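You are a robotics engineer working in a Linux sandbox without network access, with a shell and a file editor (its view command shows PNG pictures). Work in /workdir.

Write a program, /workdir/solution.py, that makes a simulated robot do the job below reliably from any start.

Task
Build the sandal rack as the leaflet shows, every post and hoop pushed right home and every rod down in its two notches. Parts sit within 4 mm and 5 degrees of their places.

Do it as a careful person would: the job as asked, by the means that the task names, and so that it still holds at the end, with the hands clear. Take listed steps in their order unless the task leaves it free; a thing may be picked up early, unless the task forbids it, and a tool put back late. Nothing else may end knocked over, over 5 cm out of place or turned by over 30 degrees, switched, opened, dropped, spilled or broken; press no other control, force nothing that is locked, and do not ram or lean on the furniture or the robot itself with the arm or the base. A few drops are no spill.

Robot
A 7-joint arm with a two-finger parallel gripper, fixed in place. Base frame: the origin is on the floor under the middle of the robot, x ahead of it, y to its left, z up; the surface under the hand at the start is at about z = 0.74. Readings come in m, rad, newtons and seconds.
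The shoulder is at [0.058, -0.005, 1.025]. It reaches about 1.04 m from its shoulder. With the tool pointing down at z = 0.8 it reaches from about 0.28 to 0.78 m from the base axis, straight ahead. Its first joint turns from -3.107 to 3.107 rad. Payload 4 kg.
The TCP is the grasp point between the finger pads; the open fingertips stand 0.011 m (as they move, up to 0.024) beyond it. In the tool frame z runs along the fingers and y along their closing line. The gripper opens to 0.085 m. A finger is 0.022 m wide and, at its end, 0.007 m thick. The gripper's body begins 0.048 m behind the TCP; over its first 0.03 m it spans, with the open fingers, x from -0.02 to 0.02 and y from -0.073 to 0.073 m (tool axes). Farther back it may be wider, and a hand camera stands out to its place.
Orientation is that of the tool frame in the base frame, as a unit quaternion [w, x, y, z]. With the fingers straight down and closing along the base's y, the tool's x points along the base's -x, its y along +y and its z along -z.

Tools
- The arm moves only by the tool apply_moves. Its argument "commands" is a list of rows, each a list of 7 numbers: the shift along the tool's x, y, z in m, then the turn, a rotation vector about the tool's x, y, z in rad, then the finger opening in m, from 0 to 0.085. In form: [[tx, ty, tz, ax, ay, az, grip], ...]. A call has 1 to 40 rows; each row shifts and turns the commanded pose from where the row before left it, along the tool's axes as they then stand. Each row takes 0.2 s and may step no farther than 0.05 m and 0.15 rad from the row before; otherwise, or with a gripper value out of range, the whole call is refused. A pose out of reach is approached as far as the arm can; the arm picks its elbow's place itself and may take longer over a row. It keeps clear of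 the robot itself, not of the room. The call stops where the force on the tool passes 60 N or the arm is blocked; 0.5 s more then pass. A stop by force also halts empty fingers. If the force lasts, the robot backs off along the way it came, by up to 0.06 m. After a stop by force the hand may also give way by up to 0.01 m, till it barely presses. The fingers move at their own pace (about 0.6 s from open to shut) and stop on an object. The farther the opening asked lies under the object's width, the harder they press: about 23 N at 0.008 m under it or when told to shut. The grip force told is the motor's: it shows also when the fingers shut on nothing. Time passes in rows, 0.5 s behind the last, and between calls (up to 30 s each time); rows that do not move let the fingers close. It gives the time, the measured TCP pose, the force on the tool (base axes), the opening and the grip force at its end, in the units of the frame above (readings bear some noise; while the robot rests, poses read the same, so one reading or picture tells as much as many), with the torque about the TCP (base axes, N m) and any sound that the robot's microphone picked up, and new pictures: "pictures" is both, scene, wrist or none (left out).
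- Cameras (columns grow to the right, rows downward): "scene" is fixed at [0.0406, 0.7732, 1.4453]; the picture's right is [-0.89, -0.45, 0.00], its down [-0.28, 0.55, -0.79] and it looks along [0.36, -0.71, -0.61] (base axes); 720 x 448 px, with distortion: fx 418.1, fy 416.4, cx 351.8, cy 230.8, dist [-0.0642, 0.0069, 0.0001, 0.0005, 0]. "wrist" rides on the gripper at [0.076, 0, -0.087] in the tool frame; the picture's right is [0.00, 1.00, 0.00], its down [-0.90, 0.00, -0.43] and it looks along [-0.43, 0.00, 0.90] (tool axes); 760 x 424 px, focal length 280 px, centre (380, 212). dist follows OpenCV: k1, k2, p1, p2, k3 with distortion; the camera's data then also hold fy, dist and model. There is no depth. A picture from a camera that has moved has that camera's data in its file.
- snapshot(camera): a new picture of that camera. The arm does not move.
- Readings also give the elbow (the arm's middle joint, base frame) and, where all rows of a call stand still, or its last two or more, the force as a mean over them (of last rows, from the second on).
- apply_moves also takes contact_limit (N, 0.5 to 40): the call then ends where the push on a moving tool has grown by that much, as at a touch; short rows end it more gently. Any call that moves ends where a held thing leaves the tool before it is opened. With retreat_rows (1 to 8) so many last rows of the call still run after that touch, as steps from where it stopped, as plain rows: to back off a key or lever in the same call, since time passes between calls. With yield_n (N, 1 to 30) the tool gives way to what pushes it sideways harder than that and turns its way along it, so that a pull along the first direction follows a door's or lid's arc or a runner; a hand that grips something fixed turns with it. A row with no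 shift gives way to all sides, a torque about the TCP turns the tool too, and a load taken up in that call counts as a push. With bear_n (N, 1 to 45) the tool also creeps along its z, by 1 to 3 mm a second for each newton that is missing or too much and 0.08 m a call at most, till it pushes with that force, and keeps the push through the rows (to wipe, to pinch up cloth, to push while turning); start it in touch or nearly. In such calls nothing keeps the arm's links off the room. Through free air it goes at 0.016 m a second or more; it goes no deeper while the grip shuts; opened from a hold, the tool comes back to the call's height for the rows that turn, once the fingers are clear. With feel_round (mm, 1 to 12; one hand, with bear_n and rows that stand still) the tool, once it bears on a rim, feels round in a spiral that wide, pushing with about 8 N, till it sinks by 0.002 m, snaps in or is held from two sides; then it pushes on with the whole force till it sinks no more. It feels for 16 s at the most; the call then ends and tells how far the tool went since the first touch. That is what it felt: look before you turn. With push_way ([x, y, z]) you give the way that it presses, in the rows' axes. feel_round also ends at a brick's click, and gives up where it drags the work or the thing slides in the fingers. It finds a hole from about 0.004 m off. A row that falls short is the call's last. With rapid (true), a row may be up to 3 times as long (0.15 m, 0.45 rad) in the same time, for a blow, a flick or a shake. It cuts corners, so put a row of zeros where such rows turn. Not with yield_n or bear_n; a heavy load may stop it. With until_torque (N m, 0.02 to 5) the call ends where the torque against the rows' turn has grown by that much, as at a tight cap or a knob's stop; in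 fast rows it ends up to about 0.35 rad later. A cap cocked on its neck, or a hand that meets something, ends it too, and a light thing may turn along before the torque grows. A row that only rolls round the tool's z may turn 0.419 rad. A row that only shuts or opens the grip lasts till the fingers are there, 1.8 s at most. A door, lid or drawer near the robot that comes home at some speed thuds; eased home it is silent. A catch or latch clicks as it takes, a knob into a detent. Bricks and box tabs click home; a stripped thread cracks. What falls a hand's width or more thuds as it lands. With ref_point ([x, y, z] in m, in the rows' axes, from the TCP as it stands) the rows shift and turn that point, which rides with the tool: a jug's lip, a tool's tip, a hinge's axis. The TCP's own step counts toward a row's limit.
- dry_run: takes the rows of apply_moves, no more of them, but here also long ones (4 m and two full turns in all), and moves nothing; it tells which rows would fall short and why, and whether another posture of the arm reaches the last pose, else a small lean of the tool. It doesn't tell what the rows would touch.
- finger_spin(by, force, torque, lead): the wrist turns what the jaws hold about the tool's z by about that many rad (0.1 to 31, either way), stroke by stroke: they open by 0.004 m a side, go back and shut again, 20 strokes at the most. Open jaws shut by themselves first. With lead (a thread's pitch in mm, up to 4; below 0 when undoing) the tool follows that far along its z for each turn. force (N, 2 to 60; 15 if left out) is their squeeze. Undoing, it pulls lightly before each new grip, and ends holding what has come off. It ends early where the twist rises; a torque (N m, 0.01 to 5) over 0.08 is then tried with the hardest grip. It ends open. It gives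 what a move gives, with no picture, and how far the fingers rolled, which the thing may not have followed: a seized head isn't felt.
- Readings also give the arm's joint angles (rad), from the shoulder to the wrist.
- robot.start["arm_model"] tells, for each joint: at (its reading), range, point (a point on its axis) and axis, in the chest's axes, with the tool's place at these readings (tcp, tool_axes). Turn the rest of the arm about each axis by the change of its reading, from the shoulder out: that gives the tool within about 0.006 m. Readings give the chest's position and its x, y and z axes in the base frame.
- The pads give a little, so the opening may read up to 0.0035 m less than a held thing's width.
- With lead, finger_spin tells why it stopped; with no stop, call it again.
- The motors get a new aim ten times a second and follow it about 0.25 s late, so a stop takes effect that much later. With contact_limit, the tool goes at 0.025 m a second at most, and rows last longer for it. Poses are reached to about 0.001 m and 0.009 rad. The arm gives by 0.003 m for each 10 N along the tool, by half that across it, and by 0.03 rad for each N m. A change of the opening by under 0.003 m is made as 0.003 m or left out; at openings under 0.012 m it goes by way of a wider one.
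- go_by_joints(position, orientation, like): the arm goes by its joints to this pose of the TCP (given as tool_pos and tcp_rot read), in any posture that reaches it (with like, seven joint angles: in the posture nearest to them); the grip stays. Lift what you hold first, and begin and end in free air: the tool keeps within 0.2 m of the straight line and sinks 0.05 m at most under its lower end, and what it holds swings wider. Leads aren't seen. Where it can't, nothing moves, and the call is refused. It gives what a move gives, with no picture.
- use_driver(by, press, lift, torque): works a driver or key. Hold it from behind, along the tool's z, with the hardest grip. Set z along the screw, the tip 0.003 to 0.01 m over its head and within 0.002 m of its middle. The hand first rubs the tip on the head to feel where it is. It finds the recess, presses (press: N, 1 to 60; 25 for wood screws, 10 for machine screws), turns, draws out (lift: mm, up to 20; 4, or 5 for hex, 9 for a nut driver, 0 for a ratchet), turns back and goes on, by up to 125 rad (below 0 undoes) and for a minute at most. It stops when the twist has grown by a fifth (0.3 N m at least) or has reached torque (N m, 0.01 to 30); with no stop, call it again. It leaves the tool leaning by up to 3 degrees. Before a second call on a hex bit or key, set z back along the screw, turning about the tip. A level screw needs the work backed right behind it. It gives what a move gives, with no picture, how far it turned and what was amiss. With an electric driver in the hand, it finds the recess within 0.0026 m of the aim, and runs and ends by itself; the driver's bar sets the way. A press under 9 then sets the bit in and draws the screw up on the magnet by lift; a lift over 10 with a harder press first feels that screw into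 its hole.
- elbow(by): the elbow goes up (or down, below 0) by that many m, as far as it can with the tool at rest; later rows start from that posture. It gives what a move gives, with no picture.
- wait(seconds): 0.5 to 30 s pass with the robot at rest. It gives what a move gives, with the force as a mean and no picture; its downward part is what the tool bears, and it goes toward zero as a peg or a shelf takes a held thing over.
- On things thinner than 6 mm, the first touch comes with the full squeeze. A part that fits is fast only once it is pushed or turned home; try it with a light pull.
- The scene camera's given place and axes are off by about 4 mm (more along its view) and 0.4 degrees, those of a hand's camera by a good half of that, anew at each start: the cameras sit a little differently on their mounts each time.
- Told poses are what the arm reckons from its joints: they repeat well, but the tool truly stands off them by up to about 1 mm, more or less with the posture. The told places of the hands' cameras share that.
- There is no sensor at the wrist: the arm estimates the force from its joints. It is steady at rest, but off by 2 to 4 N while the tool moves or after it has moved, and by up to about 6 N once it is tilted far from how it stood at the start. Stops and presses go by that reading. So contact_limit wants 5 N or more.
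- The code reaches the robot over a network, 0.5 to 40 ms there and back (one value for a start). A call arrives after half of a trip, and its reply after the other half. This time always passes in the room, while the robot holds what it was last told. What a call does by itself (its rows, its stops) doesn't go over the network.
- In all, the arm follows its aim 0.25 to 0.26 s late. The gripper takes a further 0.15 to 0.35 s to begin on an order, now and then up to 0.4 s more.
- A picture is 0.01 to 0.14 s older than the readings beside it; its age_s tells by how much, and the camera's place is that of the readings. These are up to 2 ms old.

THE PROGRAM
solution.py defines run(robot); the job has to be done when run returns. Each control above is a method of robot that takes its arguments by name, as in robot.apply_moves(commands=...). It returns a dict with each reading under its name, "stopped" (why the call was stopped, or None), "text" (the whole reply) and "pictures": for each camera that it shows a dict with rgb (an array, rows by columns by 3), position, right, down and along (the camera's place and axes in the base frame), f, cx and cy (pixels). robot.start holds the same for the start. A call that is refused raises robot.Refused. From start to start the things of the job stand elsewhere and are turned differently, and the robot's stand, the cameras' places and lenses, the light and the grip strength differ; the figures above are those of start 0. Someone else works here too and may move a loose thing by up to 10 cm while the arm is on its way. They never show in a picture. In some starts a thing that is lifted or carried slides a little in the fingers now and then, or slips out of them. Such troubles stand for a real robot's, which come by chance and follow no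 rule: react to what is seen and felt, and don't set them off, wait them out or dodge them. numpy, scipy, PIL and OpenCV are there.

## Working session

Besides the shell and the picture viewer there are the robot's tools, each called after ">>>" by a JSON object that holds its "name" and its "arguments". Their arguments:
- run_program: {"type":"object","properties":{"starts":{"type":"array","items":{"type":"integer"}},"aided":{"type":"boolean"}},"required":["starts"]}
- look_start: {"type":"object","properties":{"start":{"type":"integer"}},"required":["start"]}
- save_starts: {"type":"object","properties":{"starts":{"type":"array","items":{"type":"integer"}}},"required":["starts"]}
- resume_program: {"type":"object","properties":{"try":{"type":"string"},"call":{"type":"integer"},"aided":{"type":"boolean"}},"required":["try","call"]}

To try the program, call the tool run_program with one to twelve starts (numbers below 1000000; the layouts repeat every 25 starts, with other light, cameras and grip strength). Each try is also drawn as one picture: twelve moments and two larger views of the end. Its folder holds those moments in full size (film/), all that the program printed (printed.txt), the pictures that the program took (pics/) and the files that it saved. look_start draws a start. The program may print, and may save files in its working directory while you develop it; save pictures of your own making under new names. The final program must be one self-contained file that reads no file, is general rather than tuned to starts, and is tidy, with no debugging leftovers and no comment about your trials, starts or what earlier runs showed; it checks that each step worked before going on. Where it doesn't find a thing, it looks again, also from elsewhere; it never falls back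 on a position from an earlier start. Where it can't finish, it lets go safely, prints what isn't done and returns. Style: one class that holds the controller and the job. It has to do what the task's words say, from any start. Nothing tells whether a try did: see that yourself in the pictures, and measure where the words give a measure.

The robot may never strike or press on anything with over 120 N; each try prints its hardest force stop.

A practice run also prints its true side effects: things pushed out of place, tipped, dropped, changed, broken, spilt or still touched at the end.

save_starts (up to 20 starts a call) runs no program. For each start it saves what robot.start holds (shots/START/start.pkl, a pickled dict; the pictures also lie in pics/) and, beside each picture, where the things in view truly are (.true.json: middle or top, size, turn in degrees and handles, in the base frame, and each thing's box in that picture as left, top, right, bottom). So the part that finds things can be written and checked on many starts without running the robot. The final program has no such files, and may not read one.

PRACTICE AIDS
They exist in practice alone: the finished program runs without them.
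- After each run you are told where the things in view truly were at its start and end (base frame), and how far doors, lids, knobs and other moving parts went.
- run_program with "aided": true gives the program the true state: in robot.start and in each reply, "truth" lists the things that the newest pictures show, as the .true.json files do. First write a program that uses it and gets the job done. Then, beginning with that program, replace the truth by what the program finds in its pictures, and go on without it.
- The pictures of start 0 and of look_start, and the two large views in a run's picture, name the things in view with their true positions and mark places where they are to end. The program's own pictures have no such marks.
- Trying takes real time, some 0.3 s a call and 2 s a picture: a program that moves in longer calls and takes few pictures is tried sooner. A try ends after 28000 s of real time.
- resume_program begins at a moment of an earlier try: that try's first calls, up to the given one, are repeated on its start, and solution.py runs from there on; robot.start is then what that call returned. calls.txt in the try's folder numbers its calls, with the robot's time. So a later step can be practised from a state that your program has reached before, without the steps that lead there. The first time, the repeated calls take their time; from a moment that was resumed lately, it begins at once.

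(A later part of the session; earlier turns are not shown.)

```bash
cd /workdir; cat src/d_find.py src/e_plan.py
```

```text
    # ---------------------------------------------------------------- finding things

    def cue(self, view, colour, without=()):
        """How teal, dark or shiny each pixel is; and its weight, which is nil on the hand and on the given parts."""
        red, green, blue = view.image.transpose(2, 0, 1)
        if colour == TEAL:
            value = ((green - red) / (green + red + 0.1 * view.level) - 0.04) / 0.1
        elif colour == DARK:
            value = np.minimum(0.2 - (red - blue) / (red + blue + 1), 1 - red / np.percentile(red, 75)) / 0.1
        else:
            value = cv2.morphologyEx(np.log(blue + 0.1 * view.level), cv2.MORPH_TOPHAT, np.ones((25, 25))) / 0.5
        weight = np.outer(*(np.hanning(n) ** 0.5 for n in view.size[::-1])).astype(np.float32)
        for where, boxes in [(view.tool, hand_boxes(view.gap)[:-3])] + [(p.pose, KIT[p.kind].boxes) for p in without]:
            for spots in self.pixels(view, moved(inv(self.camera(view)) @ where, corners(boxes))).reshape(-1, 8, 2):
                cv2.fillConvexPoly(weight, cv2.convexHull(np.clip(spots, -5000, 5000).astype(np.int32)), 0)
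        return np.dstack([np.clip(value, 0, 1) * weight, weight])

    def chart(self, views, cues, height):
        """The views' cues laid onto a level plane, as a map from above."""
        total = 0
        for view, cue in zip(views, cues):
            back = inv(self.camera(view))
            lens = np.array([(view.f, 0, view.centre[0]), (0, view.f, view.centre[1]), (0, 0, 1)])
            warp = lens @ np.c_[back[:3, :2] * CELL, moved(back, (*CHART_CORNER, height))]
            total = total + cv2.warpPerspective(cue, warp, CHART_SIZE, flags=cv2.INTER_LINEAR | cv2.WARP_INVERSE_MAP)
        return total[..., 0] / (total[..., 1] + 0.1)

    def guesses(self, kind, views):
        """Poses at which the map from above resembles the top of a part, the likeliest first."""
        colour = KIT[kind].solids[0][1]
        cues, found = [self.cue(view, colour) for view in views], []
        for rest in KIT[kind].rests:
            solids = [moved(rest, points) for points, own in KIT[kind].solids if own == colour]
            top = max(points[:, 2].max() for points in solids)
            tops = [points[points[:, 2] > top - 0.009, :2] / CELL for points in solids]
            chart = self.chart(views, cues, self.table + top - 0.002)
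            radius = int(norm(np.vstack(tops), axis=1).max()) + 8
            best, heading = np.zeros_like(chart), np.zeros_like(chart)
            for yaw in np.arange(0, PI, 3 / (radius - 8)):
                inside = np.zeros((2 * radius + 1,) * 2, np.float32)
                for outline in filter(len, tops):
                    turned = (outline @ pose(turn=(0, 0, yaw))[:2, :2].T + radius) * 16
                    cv2.fillConvexPoly(inside, cv2.convexHull(turned.round().astype(np.int32)), 1, shift=4)
                around = cv2.dilate(inside, np.ones((11, 11))) - cv2.dilate(inside, np.ones((3, 3)))
                score = cv2.filter2D(chart, -1, inside / inside.sum() - around / around.sum())
                heading[score > best] = yaw
                best = np.maximum(best, score)
            for row, column in np.argwhere((best > 0.2) & (best == cv2.dilate(best, np.ones((11, 11))))):
                place = (*(CHART_CORNER + CELL * np.array((column, row))), self.table)
                found.append((best[row, column], pose(place, (0, 0, heading[row, column])) @ rest))
        return [T for _, T in sorted(found, key=lambda item: -item[0])]

    def rummage(self, kind, views, place):
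        """Poses in any position round a place that suit a part, for one that has fallen onto other things."""
        form, cell = KIT[kind], 2 * CELL
        cues = [self.cue(view, form.solids[0][1], self.parts()) for view in views]
        low = np.maximum((place[:2] - 0.33 - CHART_CORNER) / CELL, 0).astype(int)
        origin, (column, row) = np.r_[CHART_CORNER + CELL * low, self.table], low
        layers = [self.chart(views, cues, height)[row:row + 330:2, column:column + 330:2].T
                  for height in np.arange(self.table, self.skyline() + 0.06, cell)]
        volume = np.pad(np.dstack(layers)[1:-1, 1:-1, 1:-1] ** 2, 1)

        def scores(field, turns, middles):
            cells = (turns.as_matrix() @ form.core.T + (middles - origin)[:, :, None]) / cell
            return map_coordinates(field, cells.transpose(1, 0, 2), order=1, cval=-0.2).mean(1)

        odds, count, best = volume.ravel().astype(float) ** 2 + 1e-12, 150000, np.arange(300)
        anchors = np.unravel_index(self.random.choice(odds.size, count, p=odds / odds.sum()), volume.shape)
        angles = self.random.uniform(-1, 1, (count, 3)) ** (1, 3, 1) * (PI, PI / 2, PI)
        turns = Rotation.from_euler("xyz", angles)
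        middles = origin + cell * np.transpose(anchors) - turns.apply(self.random.choice(form.core, count))
        for size in (0.008, 0.005, 0.003, 0.0015):
            field = gaussian_filter(volume, 0.7 * size / cell)
            if len(middles) > len(best):
                pick = np.argsort(-scores(field, turns, middles))[best]
                turns, middles = turns[pick], middles[pick]
            for _ in range(8):
                steps, pick = self.random.normal(size=(len(best), 40, 6)) * size, best.repeat(40)
                steps = (steps * np.linspace(0, 1.5, 40)[:, None]).reshape(-1, 6)
                turns = turns[pick] * Rotation.from_rotvec(steps[:, 3:] * (30, 8, 8))
                middles = middles[pick] + turns.apply(steps[:, :3] * (2, 1, 1))
                pick = 40 * best + scores(field, turns, middles).reshape(-1, 40).argmax(1)
                turns, middles = turns[pick], middles[pick]
        found, rolls = [], bool(form.play[3])
        turns = Rotation.from_euler("xyz", turns.as_euler("xyz") * (rolls, 1, 1))
        for k in np.argsort(-scores(field, turns, middles)):
            T = pose(middles[k], turns[k].as_rotvec())
            if all(cdist(moved(T, form.core), moved(other, form.core)).min(1).max() > 0.008 for other in found):
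                found.append(T)
        play = (0.004, 0.003, 0.003, 0.1 * rolls, 0.04, 0.04)
        return [self.fit(Record(kind=kind, pose=T), views, play).pose for T in found[:12]]

    def perches(self, kind):
        """Poses of a part that has fallen straight into the next slot, or has stuck in its mouth."""
        slot = self.next_slot(kind)
        seat = self.base.pose @ slot.place
        foot = pose(moved(seat, KIT[kind].feet).mean(0))
        leans = [lean for k in range(4) for lean in circle(0, Z, 0.12 * k, 7 * k + 1)[0]]
        return [seat] + [raised(foot @ pose(turn=lean) @ inv(foot) @ seat, 0.8 * slot.depth) for lean in leans]

    def vacant(self, T):
        """Whether a place is on the bench, and no known part lies there."""
        if self.bench and distances(moved(inv(self.bench.pose), [T[:3, 3]])[:, :2], np.array([BENCH_TOP]))[0]:
            return False
        return all(distances(moved(inv(p.pose), [T[:3, 3]]), KIT[p.kind].boxes)[0] > 0.007 for p in self.parts())

    def find(self, kind, views, count, poses):
        """Adds up to so many things of a kind, near those of the poses at which its outline fits best."""
        matches, found = [], []
        for T in filter(self.vacant, poses):
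            match = self.fit(Record(kind=kind, pose=T), views)
            if match.share > 0.3:
                matches.append(self.fit(Record(kind=kind, pose=match.pose), views))
        for match in sorted(matches, key=lambda m: -m.share):
            if len(found) < count and match.share > KIT[kind].enough and match.hits > 80 and self.vacant(match.pose):
                found.append(Record(kind=kind, pose=match.pose, views=views, failures=0))
                self.things.append(found[-1])
        return found

    def forget(self, thing):
        self.things = [other for other in self.things if other is not thing]
        for slot in self.slots:
            if slot.part is thing:
                slot.part = None

    def next_slot(self, kind=None):
        return next((slot for slot in self.slots if not slot.part and kind in (None, slot.kind)), None)

    def parts(self):
        return [thing for thing in self.things if hasattr(KIT[thing.kind], "grasps")]

    def loose(self, kind=None):
        return [p for p in self.parts() if kind in (None, p.kind) and all(slot.part is not p for slot in self.slots)]

    def missing(self, kind):
        return KIT[kind].count - sum(thing.kind == kind for thing in self.things + [self.held] if thing)

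    def look_round(self):
        """Pictures of the whole table, each time from slightly other places."""
        self.rounds += 1
        shift = np.sin(2.4 * self.rounds)
        height = max(self.table + 0.31, self.skyline() + 0.08) + (0.11 if self.held else 0)
        self.jaws = 0 if self.held else OPEN
        stations = SURVEY if to_polar(self.tool)[1] > 0 else SURVEY[::-1]
        return [self.travel(from_polar(radius - 0.03 * abs(shift), bearing + 0.15 * shift, height, 0, -0.44))
                for radius, bearing in stations]

    def look_at(self, place, height):
        """Pictures of a place from four sides."""
        radius, bearing = to_polar(pose(place) @ DOWN)[:2]
        return [self.travel(from_polar(max(radius, 0.33), bearing, height + lift, spin=spin))
                for spin, lift in ((2.2, 0.03), (0.75, 0), (-0.75, 0), (-2.2, 0.03))]

    def find_base(self):
        """Finds the base, and on it how the camera sits; gives the pictures of the table."""
        views = self.look_round()
        for guess in self.guesses("base", views)[:2]:
            self.base = Record(kind="base", pose=guess)
            self.base.pose, self.things = self.fit(self.base, views).pose, [self.base]
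            near = self.look_at(self.base.pose[:3, 3], self.table + 0.19)
            if self.solve_mount(near + views) and self.solve_mount(near + views):
                return views
        self.base, self.things = None, []
        raise RuntimeError("the base was not found")

    def take_stock(self):
        """Looks over the table, keeps what still lies where it lay, and searches for the rest."""
        if self.base:
            views = self.look_round()
            self.measure_rack(views, search=True)
        else:
            views = self.find_base()
        if not self.bench:
            for pattern in self.find("eight posts", views, 1, self.guesses("eight posts", views)[:18]):
                pattern.kind, self.bench = "post stand", Record(kind="rod cradle", pose=pose(pattern.pose[:3, 3]))
                self.things.append(self.bench)
                self.find("post", views, 8, [pattern.pose @ pose(MM * c) @ KIT["post"].rests[0] for c in STAND_HOLES])
        if not self.bench:
            raise RuntimeError("the posts were not found")
        for kind in ("hoop", "rail", "rod", "post"):
            self.count_parts(kind, views)

    def count_parts(self, kind, views):
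        """Accounts for all parts of a kind. If one too many lies about, it has come out of the rack."""
        doubtful = []
        for part in self.loose(kind):
            match = self.fit(part, views)
            part.pose, part.views = match.pose, views
            if match.share < 0.57:
                doubtful.append(part.pose)
                self.last_seen[kind] = part.pose[:3, 3]
                self.forget(part)
        filled = [slot for slot in self.slots if slot.part]
        exposed = [slot for slot in filled if slot.kind == kind and (kind == "rod" or slot.step == filled[-1].step)]
        checks = sorted(((self.fit(slot.part, views).evidence, slot) for slot in exposed), key=lambda item: -item[0])
        unseen = [slot for evidence, slot in checks if evidence < -40]
        count = self.missing(kind) + len(unseen)
        if not count:
            return
        if self.missing(kind) and kind in self.last_seen and not self.held:
            views = views + self.look_at(self.last_seen[kind], self.skyline() + 0.1)
            doubtful += self.rummage(kind, views, self.last_seen[kind]) + self.perches(kind)
        guesses = list(filter(self.vacant, self.guesses(kind, views)))[:190 if kind == "post" else 35 + 3 * count]
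        for part in self.find(kind, views, count, doubtful + guesses):
            if kind == "hoop" and part.pose[2, 2] > 0.9:
                self.things.append(Record(kind="hoop stand", pose=part.pose))
        while self.missing(kind) < 0:
            self.forget(unseen.pop().part)

    def measure_rack(self, views, search=False):
        """Measures the base together with the rails on it. It slides easily, so this is done often."""
        rails = [slot for slot in self.slots if slot.part and slot.kind == "rail"]
        matches = [self.fit(self.base, views, riders=rails)]
        if matches[0].share < 0.5 and search:
            for guess, flip in product(self.guesses("base", views)[:3], (0, PI)):
                start = guess @ pose(turn=flip * Z)
                if start[:3, 0] @ self.base.pose[:3, 0] > 0:
                    rough = self.fit(self.base, views, (0.01, 0.01, 0, 0, 0, 0.05), start, rails)
                    matches.append(self.fit(self.base, views, start=rough.pose, riders=rails))
        match = max(matches, key=lambda m: m.share)
        if match.share < 0.35:
            raise RuntimeError("the base is not where it was")
        self.base.pose = match.pose
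        for slot in self.slots:
            if slot.part:
                slot.part.pose = match.pose @ slot.place

    # ---------------------------------------------------------------- choosing grasps

    def obstacles(self, but=None):
        """Points on all things, and under the high ones too, since the hand comes from above."""
        clouds = [moved(thing.pose, KIT[thing.kind].skin) for thing in self.things if thing is not but]
        cloud = np.vstack(clouds + [self.table * Z])
        under = np.vstack([cloud[k::7] - 0.04 * k * Z for k in range(1, 8)])
        return np.vstack([cloud, under[under[:, 2] > self.table]])

    def skyline(self):
        return max(self.obstacles()[:, 2].max(), self.table + 0.13)

    @staticmethod
    def strain(T, lift):
        """How awkward it is for the arm to reach a tool pose and to rise from it; infinite if it can't."""
        reach = [norm(wrist_of(T) + height * Z) for height in (0, lift)]
        if min(reach) < NEAREST or max(reach) > FARTHEST or T[2, 2] > -0.45:
            return np.inf
        twist, bend, roll = posture(T)[1]
        if abs(twist) > 1.7 or not 0.2 < bend < MOST_BEND - 1.5 * lift or abs(roll) > 2.6:
            return np.inf
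        margins = np.array(((max(reach) - 0.68) / 0.05, (0.3 - min(reach)) / 0.06, (0.5 - bend) / 0.2))
        return 6 * (1 + T[2, 2]) + 0.1 * roll ** 2 + twist ** 2 + (np.maximum(margins, 0) ** 2).sum()

    def crowding(self, T, gap, cloud):
        """A cost for how near the hand and the arm come to anything; infinite if they would touch it."""
        boxes = hand_boxes(gap)
        if (moved(T, corners(boxes))[:, 1:] < (self.bench.pose[1, 3] + WALL, self.table + 0.0015)).any():
            return np.inf
        local = moved(inv(T), cloud)
        near = ((local > boxes.min((0, 1)) - 0.015) & (local < boxes.max((0, 1)) + 0.015)).all(1)
        room = distances(local[near], boxes).min(initial=1)
        joints, high = (0 * Z, posture(T)[0], wrist_of(T)), cloud[cloud[:, 2] > self.table + 0.1] - SHOULDER
        for a, b in zip(joints, joints[1:]):
            share = np.clip((high - a) @ (b - a) / norm(b - a) ** 2, 0, 1)
            room = min(room, (norm(high - a - np.outer(share, b - a), axis=1).min(initial=1) - 0.06) / 3)
        return np.inf if room < 0.0015 else max(0.015 / room - 1, 0)

    def placing(self, slots, grip, gap, cloud, bound=np.inf):
        """The best of all ways to set a held part in one of the slots: cost, and its pose on the base."""
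        best = (bound, None)
        for slot in slots:
            options = []
            for twin in KIT[slot.kind].twins if slot.cost < best[0] else ():
                tool = self.base.pose @ slot.place @ twin @ inv(grip)
                options.append((slot.cost + self.strain(tool, slot.depth + 0.04), slot.place @ twin, tool))
            for cost, place, tool in sorted(options, key=itemgetter(0)):
                if cost < best[0]:
                    best = min(best, (cost + self.crowding(tool, gap, cloud), place), key=itemgetter(0))
        return best

    def covered(self, part):
        """Whether a rod lies over a part, so that it can't be lifted."""
        rods = [moved(rod.pose, KIT["rod"].core) for rod in self.things if rod.kind == "rod" and rod is not part]
        ways = np.reshape(rods, (-1, 1, 3)) - moved(part.pose, KIT[part.kind].core)
        return ((norm(ways[..., :2], axis=2) < 0.016) & (ways[..., 2] > 0.008)).any()

    def misgiving(self, T):
        """A cost for a grasp that is like one that has missed before."""
        marks = (0.02 * Z, 0.1 * (X - Z))
        return sum(3 * np.exp(-norm(moved(T - other, marks), axis=1) / (0.015, 0.05)).sum() for other in self.missed)

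    def plan_grasp(self, parts, slots, bound, interim):
        """Of all grasps on these parts, the easiest one both to take and to bring to one of the slots."""
        options = []
        for part in parts:
            cloud = self.obstacles(but=part)
            for twin, grasp in product(KIT[part.kind].twins, KIT[part.kind].grasps):
                if interim or not grasp.rough:
                    tool = part.pose @ twin @ grasp.tool
                    options.append(Record(cost=grasp.cost + part.failures + self.strain(tool, 0.14), part=part,
                                          twin=twin, grasp=grasp, tool=tool, cloud=cloud, interim=interim))
        best, least = Record(cost=bound, part=None), min(slot.cost for slot in slots) + 2 * interim
        for plan in sorted(options, key=attrgetter("cost")):
            if plan.cost + least >= best.cost:
                break
            grip, gap = inv(plan.grasp.tool), plan.grasp.opening
            plan.cost += self.crowding(plan.tool, gap, plan.cloud) + self.misgiving(plan.tool)
            if plan.cost + least < best.cost:
                cost, plan.place = self.placing(slots, grip, gap, plan.cloud, best.cost - plan.cost)
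                if plan.place is not None:
                    best, plan.cost = plan, plan.cost + cost
        return best

    def free_spots(self, kind):
        """Slots in which a part could rest on the bare table, or a rod in the cradle, with room round it."""
        others, spots = KDTree(self.obstacles(but=self.bench)[:, :2]), CRADLE
        if kind != "rod":
            spots = [pose((x, y, 0), yaw * Z) @ self.random.choice(KIT[kind].rests)
                     for x, y, yaw in self.random.uniform(*BARE_TOP, (3000, 3))]
        spots = self.bench.pose @ spots
        room = np.minimum([others.query(moved(T, KIT[kind].core)[:, :2])[0].min() for T in spots], 0.08)
        return [Record(kind=kind, pose=spots[k], place=inv(self.base.pose) @ spots[k], depth=0.03, failures=0,
                       cost=5.4 - 30 * room[k]) for k in np.argsort(-room.clip(0, 0.045))[:100] if room[k] > 0.025]

    def plan(self, parts, slot, at_once=True):
        """Plans to fit a part at once or, where that is too awkward, first to lay it down in a better way.

        A part that has fallen over may have to be laid down twice: to turn it, and to stand it up.
        """
        parts, goals = [part for part in parts if not self.covered(part)], [slot]
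        best = self.plan_grasp(parts if at_once else [], goals, np.inf, False)
        for again, bearable in enumerate((9, 22)):
            spots = self.free_spots(slot.kind) if parts and best.cost > bearable else []
            if not spots:
                break
            for spot in spots:
                spot.cost += self.plan_grasp([spot], goals, best.cost, again).cost
            goals = sorted(spots, key=attrgetter("cost"))
            best = min(best, self.plan_grasp(parts, goals, best.cost, True), key=attrgetter("cost"))
        return best if best.part else None

    def plans(self, slot):
        """What could be done next, the most urgent first.

        What has fallen into the rack comes out, if need be after the rods over it. Then goes what lies
        close to the rack, before that grows higher.
        """
        def within(margin, part):
            return (abs((inv(self.base.pose) @ part.pose)[:2, 3]) - margin < (0.19, 0.115)).all()

        filled = [other for other in self.slots if other.part]
        rails = max((other.step for other in filled if other.kind == "rail"), default=0)
        rods = [other for other in filled if other.kind == "rod" and other.step > rails]
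        for part in self.loose():
            if within(0, part) and part.failures < 6:
                own = self.next_slot(part.kind)
                yield self.plan([part], own, at_once=own is slot)
                everything, self.things = self.things, [t for t in self.things if all(t is not r.part for r in rods)]
                would_help, self.things = rods and self.plan([part], own), everything
                for rod in sorted(rods, key=lambda r: norm((r.part.pose - part.pose)[:2, 3])) if would_help else ():
                    yield self.plan([rod.part], rod, at_once=False)
        parts = self.loose(slot.kind)
        yield self.plan([part for part in parts if within(0.07, part) and part.failures < 2], slot)
        yield self.plan(parts, slot)
```

```bash
cd /workdir; cat src/f_job.py src/z_tail.py; cat dev/hooks.py dev/build.sh dev/ed.py dev/tr.sh
```

```text
    # ---------------------------------------------------------------- taking a part

    @staticmethod
    def backed_off(tool, way):
        """A pose upward from a grasp, along the faces of the pads."""
        return pose(way * unit(Z - tool[2, 1] * tool[:3, 1])) @ tool

    def take(self, slot):
        """Picks up a part for the slot, or moves one that lies awkwardly to a better place."""
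        plan = next(filter(None, self.plans(slot)), None)
        if not plan:
            raise RuntimeError(f"no {slot.kind} lies where it can be taken")
        part, self.grasp, self.jaws = plan.part, plan.grasp, plan.grasp.opening
        part.pose = part.pose @ plan.twin
        part.failures += 1
        self.missed.append(plan.tool)
        view = self.travel(self.backed_off(part.pose @ self.grasp.tool, 0.07))
        if not self.still_there(part):
            raise RuntimeError(f"a {part.kind} is not where it was")
        part.pose = self.fit(part, part.views + [view, view]).pose
        self.close_on(part)
        self.missed.pop()
        self.lift()
        if plan.interim:
            self.lay_down(plan.place)

    def still_there(self, part):
        """Whether the last picture agrees with where a part was seen before."""
        seen = self.fit(part, [self.view], tuple(np.array(KIT[part.kind].play) / 3))
        gone = seen.share < 0.55 - 0.1 * min(part.failures, 3) and seen.evidence < -10
        return not gone and norm((seen.pose - part.pose)[:2, 3]) < 0.005

    def close_on(self, part):
        """Lowers the fingers round a part and shuts them; backs away if they don't get it."""
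        target = part.pose @ self.grasp.tool
        if self.grasp.opening < self.grasp.width + 0.01:
            self.settle(self.backed_off(target, 0.03), [tip_reach(self.gap) * Z])
        if self.probe(target, 8, 0.005, look=True) and self.still_there(part):
            if self.stopped:
                self.move([raised(self.tool, 0.003)])
            self.set_jaws(0)
            if self.gap > self.grasp.width - 0.004:
                part.grip, self.held = inv(self.tool) @ part.pose, part
                return self.forget(part)
            self.set_jaws(self.grasp.opening)
        self.move(self.line(self.backed_off(self.tool, 0.06), 0.015))
        raise RuntimeError(f"the fingers did not get round a {part.kind}")

    def lift(self):
        """Lifts the held part a little, and puts it down again if it doesn't sit well in the fingers."""
        part = self.held
        self.probe(raised(self.tool, 0.04), 30, 0.005, look=True)
        square = self.square_up()
        self.measure_grip()
        match = self.fit(part, [self.view], (0, 0.001, 0, 0.007, 0, 0))
        if not self.grasp.rough and (not square or match.share < 0.5 - 0.1 * part.failures):
            self.probe(raised(self.tool, -0.04), 8, 0.005)
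            self.let_go()
            raise RuntimeError(f"a {part.kind} sat askew in the fingers")
        part.grip = match.pose
        self.measure_swing()

    def square_up(self):
        """If the opening shows that the flat pads have centred and straightened the held part, takes that in."""
        if abs(self.gap - self.grasp.width) > 0.0035:
            return False
        part, frame = self.held, self.held.grip @ self.grasp.frame
        axis, middle = frame[:3, 1 if part.kind == "rail" else 0], frame[:3, 3]
        straight = axis * Y if part.kind == "rail" else axis * (1, 0, 1)
        part.grip = pose(middle * (1, 0, 1), swing(axis, straight)) @ pose(-middle) @ part.grip
        return True

    def measure_grip(self):
        """Finds a held rail or hoop in the last picture: it may have slid or swung between the pads.

        Chrome parts mirror too much of what is round them for this; their slide is found by touch.
        """
        part, feet = self.held, KIT[self.held.kind].feet
        if KIT[part.kind].solids[0][1] != TEAL:
            return

        def shifted(match):
            return norm(moved(match.pose, feet) - moved(part.grip, feet), axis=1).max() > 0.003

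        matches = [self.fit(part, [self.view], (0.0003, 0.0003, 0.0005, 0.003, 0.004, 0.002))]
        for slide, swung in product((-0.008, 0, 0.008, 0.016, 0.024), (-0.2, 0, 0.2)):
            start = pose(-slide * self.tool[2, :3] * (1, 0, 1), swung * Y) @ part.grip
            matches.append(self.fit(part, [self.view], (0.002, 0.0005, 0.003, 0.01, 0.06, 0.004), start))
        best = max(matches, key=lambda match: match.evidence - 25 * shifted(match))
        if best.evidence > 0 and shifted(best):
            part.grip = best.pose
            self.square_up()

    def measure_swing(self):
        """Finds from its lower end how far a held post has swung between the pads; its slide must be known."""
        if self.held.kind == "post":
            match = self.fit(self.held, [self.view], (0, 0.0005, 0, 0.005, 0.015, 0), outline="post end")
            if match.share > 0.55:
                self.held.grip = match.pose

    def let_go(self):
        part, self.held = self.held, None
        part.pose = self.tool @ part.grip
        self.things.append(part)
        self.set_jaws(self.grasp.opening)
        if self.grasp.rough:
            self.probe(self.tool @ pose(-0.03 * Z), 8, 0.005)
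        self.move(self.line(self.backed_off(self.tool, 0.06), 0.015), look=True)
        return part

    def lay_down(self, place):
        """Sets the held part down at a place, given from the base, and looks how it has come to rest."""
        part, rest = self.held, self.base.pose @ place
        self.travel(raised(rest @ inv(part.grip), 0.07))
        self.square_up()
        self.measure_grip()
        self.settle(raised(rest @ inv(part.grip), 0.03), moved(part.grip, KIT[part.kind].feet))
        self.probe(raised(self.tool, -0.045), 5, 0.003)
        self.let_go()
        part.views = self.look_at(part.pose[:3, 3], self.skyline() + 0.07)
        part.pose, part.failures = self.fit(part, part.views).pose, 0

    def lay_aside(self):
        """Lays the held part on the handiest free spot, so that it can be taken anew."""
        self.lay_down(self.place_among(self.free_spots(self.held.kind)))

    def place_among(self, slots):
        _, place = self.placing(slots, self.held.grip, self.grasp.opening, self.obstacles())
        if place is None:
            raise RuntimeError(f"a {self.held.kind} can't be set down the way it is held")
        return place

    # ---------------------------------------------------------------- fitting a part

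    def errors(self, slot, T, points):
        """How far points of a part at pose T are from where they belong."""
        return moved(T, points) - moved(self.base.pose @ slot.place, points)

    def heights(self, slot):
        """How far the feet of the held part are above their seats."""
        return self.errors(slot, self.tool @ self.held.grip, KIT[slot.kind].feet)[:, 2]

    def tool_over(self, slot, height, offset=(0, 0, 0)):
        x, y, turn = offset
        return self.base.pose @ pose((x, y, height)) @ slot.place @ pose(turn=turn * Z) @ inv(self.held.grip)

    def line_up(self, slot):
        """Brings the held part over its slot; measures both from where it hides little, and on the way down."""
        slot.place = self.place_among([slot])
        above = self.tool_over(slot, slot.depth + 0.045)
        outlook = {"post": 0 * X, "rod": 0.09 * X}.get(slot.kind, 0.04 * Y)
        views = [self.travel(pose(above[:3, :3] @ outlook * (1, 1, 0)) @ above)]
        self.measure_grip()
        self.measure_rack(views)
        self.move(self.line(self.tool_over(slot, slot.depth + 0.04), 0.015))
        self.probe(self.tool_over(slot, slot.depth + 0.012), 6, 0.004, look=True)
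        self.measure_grip()
        self.measure_rack(views + [self.view])

    def peck(self, slot, offset):
        """One try at the way in; tells whether the part went in and came to a stop on its seat."""
        look, entry = slot.kind in ("rail", "hoop"), 0.008 if slot.kind == "hoop" else 0.004
        self.settle(self.tool_over(slot, slot.depth + 0.003, offset), moved(self.held.grip, KIT[slot.kind].feet))
        self.probe(raised(self.tool, -0.003 - 2 * entry), 5, look=look)
        self.measure_grip()
        if self.heights(slot).max() > slot.depth - entry:
            return False
        seat = raised(self.tool, -self.heights(slot).mean())
        self.probe(raised(seat, -0.008), 6 if slot.kind == "rod" else 12, 0.003, look)
        borne = self.stopped or self.tool[2, 3] > seat[2, 3] - 0.0055
        self.measure_grip()
        return borne and self.heights(slot).max() < 0.35 * slot.depth

    def feel_rim(self, slot):
        """Sets the held part lightly on the rim beside its slot, to learn how far down it hangs."""
        self.probe(raised(self.tool, slot.depth + 0.004), 20, 0.005)
        self.move(self.line(self.tool_over(slot, self.heights(slot).mean(), 0.012 * Y), 0.006))
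        if self.probe(self.tool_over(slot, slot.depth - 0.025, 0.012 * Y), 5):
            raise RuntimeError(f"no rim was felt under a {slot.kind}")
        sag = self.heights(slot).mean() - slot.depth
        self.held.grip = inv(self.tool) @ raised(self.tool @ self.held.grip, -sag)

    def insert(self, slot):
        """Feels for the way into the slot, at places ever farther from where it was seen."""
        for count, offset in enumerate(PECKS[slot.kind]):
            if self.peck(slot, offset):
                return
            if count % 7 == 0:
                self.feel_rim(slot)
            self.probe(raised(self.tool, 0.008 + max(slot.depth - self.heights(slot).min(), 0)), 20, 0.005, look=True)
            self.measure_grip()
            self.measure_swing()
            self.measure_rack([self.view])
        raise RuntimeError(f"a {slot.kind} would not go in")

    def inspect(self, slot, part):
        """Measures a fitted part from two sides; gives how far it is aside and how far it stands proud."""
        tops, first = KIT[part.kind].tops, self.view
        radius, bearing, height = to_polar(pose(moved(self.base.pose @ slot.place, tops).mean(0)) @ DOWN)[:3]
        spin = to_polar(self.tool)[5]
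        part.views = [first, self.travel(from_polar(radius, bearing, height + 0.1, spin=spin - np.sign(spin) * PI / 2))]
        self.measure_rack(part.views)
        starts = [raised(self.base.pose @ slot.place, share * slot.depth) for share in (0, 0.5, 1)]
        match = max((self.fit(part, part.views, start=start) for start in starts),
                    key=lambda m: m.evidence - 3 * norm(self.errors(slot, m.pose, tops).mean(0)) / MM)
        if match.share < 0.5:
            return np.inf, np.inf
        part.pose = match.pose
        errors = self.errors(slot, part.pose, tops)
        return norm(errors[:, :2].mean(0)), errors[:, 2].max()

    def press(self, part, hand):
        """Pushes on the top of a part with the shut fingertips, the hand turned as given."""
        self.jaws = 0
        fingertip = moved(hand, (-0.007 * np.clip(20 * hand[2, 0], -1, 1), 0, tip_reach(0)))
        for top in moved(part.pose, KIT[part.kind].tops):
            touch = pose(top - fingertip) @ hand
            self.travel(raised(touch, 0.01))
            self.probe(raised(touch, -0.03), 35)
            self.send(self.line(raised(self.tool, 0.07), 0.015))
        self.set_jaws(self.grasp.opening, look=True)

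    def fill(self, slot):
        """Fits the held part and checks it. One that sits wrong counts as loose, and is taken again."""
        self.line_up(slot)
        self.insert(slot)
        hand = self.tool
        part = self.let_go()
        aside, proud = self.inspect(slot, part)
        if proud > 0.003 and aside < 0.004 and part.kind != "rod":
            self.press(part, hand)
            aside, proud = self.inspect(slot, part)
        slot.sure = max(aside, proud) < (0.007 if part.kind == "rod" else 0.0038)
        slot.tries += 1
        if not slot.sure and slot.tries < 3:
            raise RuntimeError(f"a {part.kind} does not sit right")
        slot.part = part

    # ---------------------------------------------------------------- the job

    def build(self):
        """Fills slot after slot. At the start, after a setback and at the end it looks at everything anew."""
        setbacks, known = 0, False
        for _ in range(4 * len(self.slots)):
            try:
                if not self.base or setbacks > 1 or abs(self.twist) > 0.9:
                    self.unfold()
                if not known:
                    self.take_stock()
                if self.held:
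                    self.lay_aside()
                slot = self.next_slot()
                if not slot:
                    return
                self.take(slot)
                if self.held:
                    self.fill(slot)
                setbacks, known = 0, bool(self.next_slot())
            except (RuntimeError, self.robot.Refused) as trouble:
                print(f"Setback: {trouble}.")
                setbacks, known = setbacks + 1, False
                if setbacks > 6:
                    return

    def finish(self):
        """Leaves the hand empty and clear of everything, and tells what is not done."""
        for step in (self.lay_aside, self.set_down, self.rise):
            try:
                if self.held or step == self.rise:
                    step()
            except (RuntimeError, self.robot.Refused) as trouble:
                print(f"Setback: {trouble}.")
        for slot in self.slots:
            if not slot.part or not slot.sure:
                print(f"Not {'confirmed' if slot.part else 'done'}: a {slot.kind} of step {slot.step}.")
        if all(slot.part and slot.sure for slot in self.slots):
            print("The rack is built.")

    def set_down(self):
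        """Lowers the held part onto whatever is under it."""
        self.probe(raised(self.tool, self.table - self.tool[2, 3]), 6, 0.004)
        self.let_go()


def run(robot):
    builder = RackBuilder(robot)
    try:
        builder.build()
    finally:
        builder.finish()


# ======== dev hooks
import pickle, time, traceback, os
np.set_printoptions(suppress=True, precision=1, linewidth=200)
LOG = dict(views=[], fits=[], events=[], truth=[])
OUT = []
def say(*a): OUT.append(' '.join(map(str, a)))
_print = print
def print(*a):
    say('PRINT', *a)
    if not str(a[0]).startswith('Not done') and OUT.count(OUT[-1]) < 3: _print(*a)
def d6(A, B): return np.r_[(A - B)[:3, 3] * 1e3, rotvec(A @ inv(B)) * 1e3].round(1).tolist()
def wrap(name, after=None, before=None):
    f = getattr(RackBuilder, name)
    def g(s, *a, **k):
        c = before(s, *a, **k) if before else None
        r = f(s, *a, **k)
        if after: after(s, c, r, *a, **k)
        return r
    setattr(RackBuilder, name, g)
def a_read(s, c, r, reply):
    s.reply = reply; s.calls = getattr(s, 'calls', -1) + 1
    p = (reply.get('pictures') or {}).get('wrist')
    if p:
        s.view.id = len(LOG['views'])
        LOG['views'].append(dict(jpg=cv2.imencode('.jpg', p['rgb'], [cv2.IMWRITE_JPEG_QUALITY, 97, cv2.IMWRITE_JPEG_SAMPLING_FACTOR, cv2.IMWRITE_JPEG_SAMPLING_FACTOR_444])[1], told=s.view.told, tool=s.view.tool, gap=s.gap, f=p['f'], centre=s.view.centre, call=s.calls,
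            held=s.held and (s.held.kind, s.held.grip), truth=reply.get('truth')))
    LOG.setdefault('joints', []).append(reply['joint angles'])
    if 'out of reach' in reply['text']: say('    SHORT', s.calls, [l for l in reply['text'].split('\n') if 'out of reach' in l][0][40:200], reply['joint angles'])
    snd = [l for l in reply['text'].split('\n') if 'sound' in l or 'heard' in l or 'microphone' in l]
    if snd: say('    SOUND', s.calls, snd)
    if reply['stopped'] and 'as was asked' not in reply['stopped']: say('    STOP', s.calls, reply['stopped'][:200], np.array(reply['joint angles']), reply['tool_pos'], reply['wrist_force'], reply['finger_gap'])
wrap('read', a_read)
def a_fit(s, c, r, part, views, play=None, start=None, riders=(), outline=None):
    ev = r.evidence; r = (r.pose, r.share); s.allfits = getattr(s, 'allfits', {}); s.allfits[r[0].tobytes()] = (round(r[1], 2), int(ev))
    if not getattr(s, 'quiet', 0):
        LOG['fits'].append(dict(kind=part.kind, views=[v.id for v in views], play=play, start=c, result=r, held=part is s.held, mount=s.mount, table=s.table, riders=[(x.part.kind, x.place) for x in riders],
            things=[(t.kind, t.pose, t is part or any(x.part is t for x in riders)) for t in s.things], grip=s.held and s.held.grip))
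        say('    fit', len(LOG['fits']) - 1, part.kind, [v.id for v in views][-3:], d6(r[0], c), round(r[1], 2), ev)
wrap('fit', a_fit, lambda s, part, views, play=None, start=None, riders=(), outline=None: start if start is not None else part.grip if part is s.held else part.pose)
def hush(s, *a, **k): s.quiet = getattr(s, 'quiet', 0) + 1; return s.held and s.held.grip
def a_find(s, c, r, kind, views, count, poses=None):
    s.quiet -= 1
    if count: say('  find', kind, count, [(t.pose[:3, 3] * 1e3).round().astype(int).tolist() + [float(x) for x in s.allfits[t.pose.tobytes()]] for t in r], 'views', views[0].id)
wrap('find', a_find, hush)
def a_mount(s, c, r, views): s.quiet -= 1; say('  mount', r, d6(s.mount, np.eye(4)), s.base.pose[:3, 3] * 1e3)
wrap('solve_mount', a_mount, hush)
def a_grip(s, c, r, *a):
    s.quiet -= 1
    if s.held.kind in ('post', 'rod'): return
    LOG['events'].append(dict(what='grip', kind=s.held.kind, view=s.view.id, before=c, after=s.held.grip, mount=s.mount, things=[(t.kind, t.pose) for t in s.things]))
    f = KIT[s.held.kind].feet
    if s.held.grip is not c: say('    grip v', s.view.id, d6(s.held.grip, c), 'feet', ((moved(s.held.grip, f) - moved(c, f)) * 1e3).round(1).tolist(), *s.allfits.get(s.held.grip.tobytes(), ()))
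wrap('measure_grip', a_grip, hush)
def a_probe(s, c, r, target, force, *a, **k): say('    probe', s.calls, force, 'left', (s.tool - target)[:3, 3] * 1e3, 'z', round(s.tool[2, 3] * 1e3, 1), 'F', s.reply['wrist_force'], 'stop' if s.stopped else '', 'gap', s.gap)
wrap('probe', a_probe)
def a_settle(s, c, r, target, points): say('    settle', s.calls - c, ((moved(s.tool, points) - moved(target, points)) * 1e3).round(1).tolist())
wrap('settle', a_settle, lambda s, *a: s.calls)
def a_plan(s, c, r, *a, **k):
    if k.get('twice') is False: return
    if not r: return a[0] and say('    noplan', [(p.pose[:3, 3] * 1e3).round().tolist() for p in a[0]])
    T = r.part.pose @ r.twin @ r.grasp.tool
    say('    plan', r.part.pose[:3, 3] * 1e3, 'g', r.grasp.cost, 'RELAY' * r.interim, r.grasp.width, 'cost', round(r.cost, 1), 'tilt', round(np.degrees(np.arccos(min(1, -T[2, 2])))), np.array(posture(T)[1]))
wrap('plan', a_plan)
def b_fill(s, slot):
    i = [x is slot for x in s.slots].index(True)
    if i >= STOP_AT: raise KeyboardInterrupt
    say('SLOT', i, slot.kind, 'call', s.calls, 'view', len(LOG['views']), 't', s.reply['time'])
wrap('take', None, b_fill)
def a_peck(s, c, r, slot, offset):
    say('  peck', offset * 1e3, s.heights(slot) * 1e3, bool(r)); s.pecks = getattr(s, 'pecks', 0) + (not r)
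wrap('peck', a_peck)
def a_rim(s, c, r, slot): say('  rim', d6(s.held.grip, c))
wrap('feel_rim', a_rim, lambda s, slot: s.held.grip)
def a_inspect(s, c, r, slot, part):
    say('  inspect', np.array(r) * 1e3)
    s.marks = getattr(s, 'marks', []) + [f'{slot.kind[:2]}{r[0] * 1e3:.1f}/{r[1] * 1e3:.1f}' + (f'[{s.pecks}]' if s.pecks else '')]; s.pecks = 0
    T = s.reply.get('truth') or []
    for t in T:
        if t['name'] == 'rack base' or t['name'].endswith(slot.kind) and norm(np.array(t['centre']) - part.pose[:3, 3]) < 0.04: say('    TRUE', t['name'], t['centre'], t['yaw'], t['tilt'], t['foot_top_z'])
wrap('inspect', a_inspect)
wrap('unfold', lambda s, c, r: say('  unfold', c, s.reply['joint angles']), lambda s: s.reply['joint angles'])
def a_rum(s, c, r, kind, views, place): s.quiet -= 1; LOG['events'].append(dict(what='rummage', view=-1, kind=kind, views=[v.id for v in views], place=place, mount=s.mount, table=s.table, things=[(t.kind, t.pose) for t in s.things]))
wrap('rummage', a_rum, hush)
_send = RackBuilder.send
def dropping_send(s, poses, look=False, **k):
    """Test of the recovery: let go of the part somewhere on the way to the rack."""
    i = [not x.part for x in s.slots].index(True) if s.held else -1
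    if i >= 0 and i in s.drops and len(poses) > 12 and not k:
        s.drops.remove(i); n = int(s.dice.integers(3, len(poses)))
        held, s.held = s.held, None
        steps = [inv(a) @ b for a, b in zip([s.tool] + poses, poses)][:n + 2]
        rows = [[*t[:3, 3].tolist(), *rotvec(t).tolist(), 0.05 if j >= n else 0.] for j, t in enumerate(steps)] + [[0] * 6 + [.05]]
        for j in range(0, len(rows), 40): s.read(s.robot.apply_moves(commands=rows[j:j + 40]))
        say('  DROP', i, n, len(poses), s.tool[:3, 3] * 1e3); s.held = held
        s.read(s.robot.apply_moves(commands=[[0] * 7])); return _send(s, [s.tool])
    return _send(s, poses, look, **k)
RackBuilder.send = dropping_send
def test_fill(s, slot):
    s.fills = getattr(s, 'fills', 0) + 1; say('TESTFILL', s.fills); s.marks = getattr(s, 'marks', []) + [f'held@{s.calls}']
    if s.fills == 1: raise RuntimeError('test')
    if s.fills > 4: raise KeyboardInterrupt
    s.drops = [0]; slot.place = s.place_among([slot]); s.travel(s.tool_over(slot, 0.06))
def a_lay(s, c, r, place): say('  laid', c.pose[:3, 3] * 1e3, c.pose[2, :3].round(2).tolist(), [(t['centre'], t['tilt']) for t in s.reply.get('truth') or [] if t['name'].endswith(c.kind) and norm(t['centre'] - c.pose[:3, 3]) < 0.1])
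wrap('lay_down', a_lay, lambda s, place: s.held)
def run(robot):
    t0 = time.time(); s = RackBuilder(robot)
    s.dice = np.random.default_rng(int(robot.start['pictures']['wrist']['rgb'].sum())); s.drops = [int(s.dice.choice(g)) for g in DROPS]
    if DROPS == [[-1]]: s.slots = s.slots[18:] * 3; RackBuilder.fill = test_fill
    try: s.build(); s.finish()
    except KeyboardInterrupt: pass
    except BaseException: say(traceback.format_exc()); print(traceback.format_exc()[-200:])
    print('filled', sum(bool(x.part) for x in s.slots), 'calls', s.calls, 'views', len(LOG['views']), 'real', round(time.time() - t0), 'cpu', round(time.process_time()), *getattr(s, 'marks', []))
    open('trace.txt', 'w').write('\n'.join(OUT) + '\n'); pickle.dump(LOG, open('log.pkl', 'wb'))
#!/bin/bash
# usage: build.sh [STOP_AT]  (dev build with hooks) | build.sh final
cd /workdir; cat src/*.py > solution.py
if [ "$1" != final ]; then cat dev/hooks.py >> solution.py; echo "STOP_AT = ${1:-99}; DROPS = ${2:-[]}" >> solution.py; fi
python3 -c "import ast;ast.parse(open('solution.py').read());exec(open('solution.py').read())"; wc -l solution.py
def sub(p,a,b):
    p='/workdir/'+p; s=open(p).read(); assert s.count(a)>=1,(p,a); open(p,'w').write(s.replace(a,b))
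def between(p,a,b,new):
    p='/workdir/'+p; s=open(p).read(); i=s.index(a); j=s.index(b,i) if b else len(s); open(p,'w').write(s[:i]+new+s[j:])
A,B,C,D,E,F,H='src/a_head.py','src/b_move.py','src/c_see.py','src/d_find.py','src/e_plan.py','src/f_job.py','dev/hooks.py'
#!/bin/bash
# tr.sh RUN FROM_REGEX [N] [EXCLUDE]
awk "/$2/{p=1} p" /workdir/runs/$1/trace.txt | grep -v "${4:-^    fit\|probe\|settle\|TRUE\|unfold}" | sed 's/the commanded pose is now the measured one//; s/0000000000[0-9]*//' | cut -c1-170 | head -${3:-40}
```

```bash
cd /workdir; cp -r src /tmp/src_v5; cat dev/t33.py dev/t34.py dev/lg.py | head -120; dev/tr.sh 022_start13 "SLOT 18" 60
```

```text
from lg import *
import re
for run in sys.argv[1:]:
    L=load(run); f=KIT['hoop'].feet; tr=open(f'/workdir/runs/{run}/trace.txt').read()
    for n,F in enumerate(L['fits']):
        if F['kind']!='base' or len(F['views'])!=2: continue
        d=L['views'][F['views'][0]]
        if not d['held'] or d['held'][0]!='hoop': continue
        b,base,V,_=state(L,n); rails=[Record(kind=k,pose=base.pose@T) for k,T in F['riders']]; b.things+=rails+[base]
        r=min(rails,key=lambda r:norm((r.pose-V[1].tool)[:3,3])); holes=np.array([(-.085,0,.022),(.085,0,.022)])
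        o=[]
        for vs in (V[:1],V[1:]):
            m=b.fit(r,vs,(.002,.002,.001,.003,.003,.01)); o.append((((moved(inv(r.pose)@m.pose,holes)-holes)*1e3).ravel()[[0,1,4,2]].round(1).tolist(),round(float(m.share),2),int(m.hits)))
        g,E=gstate(L,F['views'][0]); m=max((g.fit(g.held,[g.view],(0.002,0.0005,0.003,0.01,0.06,0.004),E['after']) for _ in range(3)),key=lambda m:m.evidence)
        ok=re.search(r'peck.*(True|False)',tr[tr.index(f'fit {n} base'):]).group(1)
        print(run[9:],F['views'],ok,*o,'grip',((moved(m.pose,f)-moved(E['after'],f))*1e3).ravel()[[0,1,2,5]].round(1).tolist(),round(m.share,2))
"""true offsets (mm, base frame x) of fitted rails/upper posts/hoops over time"""
from lg import *
for run in sys.argv[1:]:
    L=load(run); last={}; out=[]; B=None
    for i,d in enumerate(L['views']):
        T=d['truth'] or []
        bb=[t for t in T if t['name']=='rack base']
        if not bb: continue
        B=truepose(bb[0])[1]
        for t in T:
            p=moved(inv(B),t['centre'])*1e3
            if t['name'] in('side rail','end hoop') and abs(abs(p[0])-160)<9 and abs(p[1])<9 and min(abs(p[2]-np.array((127,251,293))))<3:
                k=('+' if p[0]>0 else '-')+str(int(p[2]//100+(p[2]>280))); v=round(abs(p[0])-160)
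                if abs(v-last.get(k,99))>=2: last[k]=v; out.append(f'v{i}:{k}={v}')
    print(run,*out)
"""usage: lg.py RUN item... ; item = vN (view) | fN (fit overlay, last view; fN.k = k-th view) | gN (grip overlay at view N). opts: s=scale c=cols crop=WxH"""
from off import *
def load(run): return pickle.load(open(glob.glob(f'/workdir/runs/{run}*/log.pkl')[0] if not run.count('_') else f'/workdir/runs/{run}/log.pkl','rb'))
def view(L,i,held=None):
    d=L['views'][i]; im=cv2.GaussianBlur(cv2.imdecode(d['jpg'],1).astype(np.float32),(0,0),0.7)
    if held is None and d['held']: held=Record(kind=d['held'][0],grip=d['held'][1])
    return Record(told=d['told'],tool=d['tool'],image=im,level=float(np.median(im)),f=d['f'],centre=d['centre'],size=np.array(im.shape[1::-1]),gap=d['gap'],held=held,id=i)
def state(L,n):
    F=L['fits'][n]; b=blank(); b.mount=F['mount']; b.table=F['table']; b.things=[Record(kind=k,pose=T) for k,T,own in F['things'] if not own]
    part=Record(kind=F['kind'],pose=F['result'][0]); return b,part,[view(L,i) for i in F['views']],F
def gstate(L,n):
    E=[e for e in L['events'] if e['view']==n][0]; b=blank(); b.mount=E['mount']; b.things=[Record(kind=k,pose=T) for k,T in E['things']]
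    b.held=Record(kind=E['kind'],grip=E['before']); b.view=view(L,n,b.held); b.tool=b.view.tool; return b,E
if __name__=='__main__':
    import os; os.system('rm -f /workdir/pics/a.png')
    L=load(sys.argv[1]); o=dict(a.split('=') for a in sys.argv[2:] if '=' in a); s=float(o.get('s',1)); crop=tuple(map(int,o['crop'].split('x'))) if 'crop' in o else None; ims=[]
    for a in sys.argv[2:]:
        if '=' in a: continue
        if '_' in a: L=load(a); continue
        if a[0]=='v': im=cv2.resize(cv2.imdecode(L['views'][int(a[1:])]['jpg'],1)[:,:,::-1].copy(),None,fx=s,fy=s)
        if a[0]=='f':
            n,k=(a[1:]+'.-1').split('.')[:2]; b,p,V,F=state(L,int(n)); im=draw(b,[(p,p.pose)]+[(Record(kind=kk),p.pose@T) for kk,T in F['riders']],V[int(k)],s,crop=crop)
        if a[0]=='g': b,E=gstate(L,int(a[1:])); im=draw(b,[(b.held,E['after'])],b.view,s,held=True,crop=crop)
        im=im.copy(); cv2.putText(im,a,(5,20),0,0.7,(255,0,255),2); ims.append(im)
    mont(ims,'/workdir/pics/a.png',int(o.get('c',2)))
SLOT 18 hoop call 395 view 202 t 1287.4
    plan [634.1 351.2 816. ] g 0.5  0.016 cost 1.9 tilt 10 [-0.1  1.  -0.9]
  peck [-0. -0. -0.] [-1.2 -1.4] True
  inspect [ 1.2 -0.4]
SLOT 19 hoop call 409 view 211 t 1340.6
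    plan [684.  351.4 815.7] g 0.5  0.016 cost 1.2 tilt 10 [-0.1  1.1 -1. ]
    SOUND 415 ['heard: thud']
  DROP 19 26 31 [ 500.4   88.8 1185.4]
PRINT Setback: a hoop slipped out of the fingers.
  find hoop 1 [[499, 87, 1023, 0.78, 944.0]] views 214
SLOT 19 hoop call 429 view 226 t 1421.2
    plan [ 498.5   87.2 1022.6] g 3.7  0.016 cost 7.4 tilt 15 [ 0.1  1.7 -0.3]
    grip v 229 [0.0, 0.2, 2.4, 1.4, -42.2, -0.2] feet [[-3.5, 0.1, -0.5], [-2.2, 0.1, 6.5]]
    grip v 232 [0.0, 0.0, 7.5, 14.1, 70.6, -2.9] feet [[6.0, -1.0, 12.5], [3.6, -1.0, 0.8]]
  peck [-0. -0. -0.] [ 4.7 16.4] False
  rim [-2.2, -1.6, -9.4, 0.0, 0.0, 0.0]
    grip v 233 [2.1, 1.6, 1.3, 0.6, -36.5, -0.1] feet [[-1.0, 1.5, -1.2], [0.3, 1.5, 4.9]]
  peck [0. 0. 0.] [17.8 17. ] False
    grip v 236 [-0.0, 0.0, 5.1, 7.8, 14.1, -1.7] feet [[1.2, -0.6, 6.2], [0.7, -0.6, 3.9]]
    grip v 238 [-0.6, 0.0, -2.6, 6.2, -62.3, -1.2] feet [[-5.8, -0.4, -6.9], [-3.9, -0.4, 3.5]]
  peck [-2. -0. -0.] [20.3 10.9] False
    grip v 241 [0.3, 0.0, 4.7, 9.7, 33.1, -1.7] feet [[3.1, -0.7, 7.2], [2.1, -0.7, 1.6]]
  peck [2. 0. 0.] [ 8.1 13.2] False
    grip v 244 [-0.7, 0.0, -1.7, 9.5, 23.8, -1.9] feet [[1.3, -0.7, 0.1], [0.5, -0.7, -3.9]]
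  peck [-0. -2. -0.] [10.8 14.9] False
  peck [0. 2. 0.] [12.1 12.6] False
    grip v 250 [-0.9, 0.0, -0.4, 7.3, 60.7, -1.8] feet [[4.4, -0.5, 3.7], [2.0, -0.5, -6.4]]
  peck [ -1.4  -0.  -16. ] [ 8.7 18.4] False
    grip v 251 [-0.1, 0.0, -1.0, 8.2, -35.0, -2.1] feet [[-3.2, -0.6, -3.2], [-1.7, -0.6, 2.6]]
    grip v 253 [0.1, 0.0, 0.9, 7.4, 21.1, -1.8] feet [[2.0, -0.5, 2.3], [1.1, -0.5, -1.2]]
  peck [ 1.4  0.  16. ] [11.5 15. ] False
  rim [-1.6, -0.6, -6.2, 0.0, -0.0, -0.0]
    grip v 254 [0.8, 0.6, 2.7, 3.1, -28.8, -0.8] feet [[-1.7, 0.4, 0.8], [-0.6, 0.4, 5.6]]
    grip v 256 [-0.3, 0.0, 2.8, 8.3, 14.7, -2.0] feet [[1.0, -0.6, 3.8], [0.4, -0.6, 1.4]]
  peck [-1.4 -0.  16. ] [13.1 16.1] False
    grip v 259 [-0.6, 0.0, -2.6, 11.8, -20.3, -2.8] feet [[-2.4, -0.8, -3.8], [-1.6, -0.8, -0.5]]
  peck [  1.4   0.  -16. ] [18.4 15.4] False
  peck [-3.6 -0.  -0. ] [17.7 17.1] False
    grip v 263 [-1.0, 0.0, 0.7, 11.1, -13.6, -2.4] feet [[-2.2, -0.8, -0.2], [-1.7, -0.8, 2.1]]
  peck [3.6 0.  0. ] [16.8 16.3] False
  peck [-0.  -3.6 -0. ] [16.9 16.5] False
  peck [0.  3.6 0. ] [16.5 15.9] False
PRINT Setback: a hoop would not go in.
    SHORT 521 rm can: row 2 (row 2: joint 6 at its end (1 is at the shoulder); short by 0.02 m and 0.035 rad) [0.044, 0.309, -0.218, 0.757, 0.007, 2.049, -0.147]
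PRINT Setback: it found no way there; nothing moved.
    SHORT 522 rm can: row 1 (row 1: joint 6 at its end (1 is at the shoulder); short by 0.023 m and 0.035 rad) [0.042, 0.304, -0.22, 0.757, 0.005, 2.054, -0.138]
PRINT Setback: it found no way there; nothing moved.
    SHORT 523 rm can: row 1 (row 1: joint 6 at its end (1 is at the shoulder); short by 0.015 m and 0.035 rad) [-0.051, 0.288, -0.372, 0.766, 0.054, 2.053, -0.159]
PRINT Setback: it found no way there; nothing moved.
    SHORT 524 rm can: row 1 (row 1: joint 6 at its end (1 is at the shoulder); short by 0.019 m and 0.035 rad) [0.033, 0.264, -0.227, 0.78, 0.01, 2.049, -0.124]
PRINT Setback: it found no way there; nothing moved.
    SHORT 525 rm can: row 1 (row 1: joint 6 at its end (1 is at the shoulder); short by 0.009 m and 0.035 rad) [-0.108, 0.253, -0.447, 0.789, 0.075, 2.049, -0.15]
PRINT Setback: it found no way there; nothing moved.
  laid [ 489.4 -457.8  810.8] [0.0, -0.08, 1.0] []
PRINT Not done: a hoop of step 8.
PRINT filled 19 calls 538 views 279 real 1722 cpu 261 po0.2/0.6 po0.6/1.1 po0.7/1.2 po0.1/-0.1 ra0.3/0.2 ra0.4/-0.2 ro1.6/0.4 ro1.0/1.0 ro0.5/3.1 po0.2/-0.0 po0.8/0.8 po0
```

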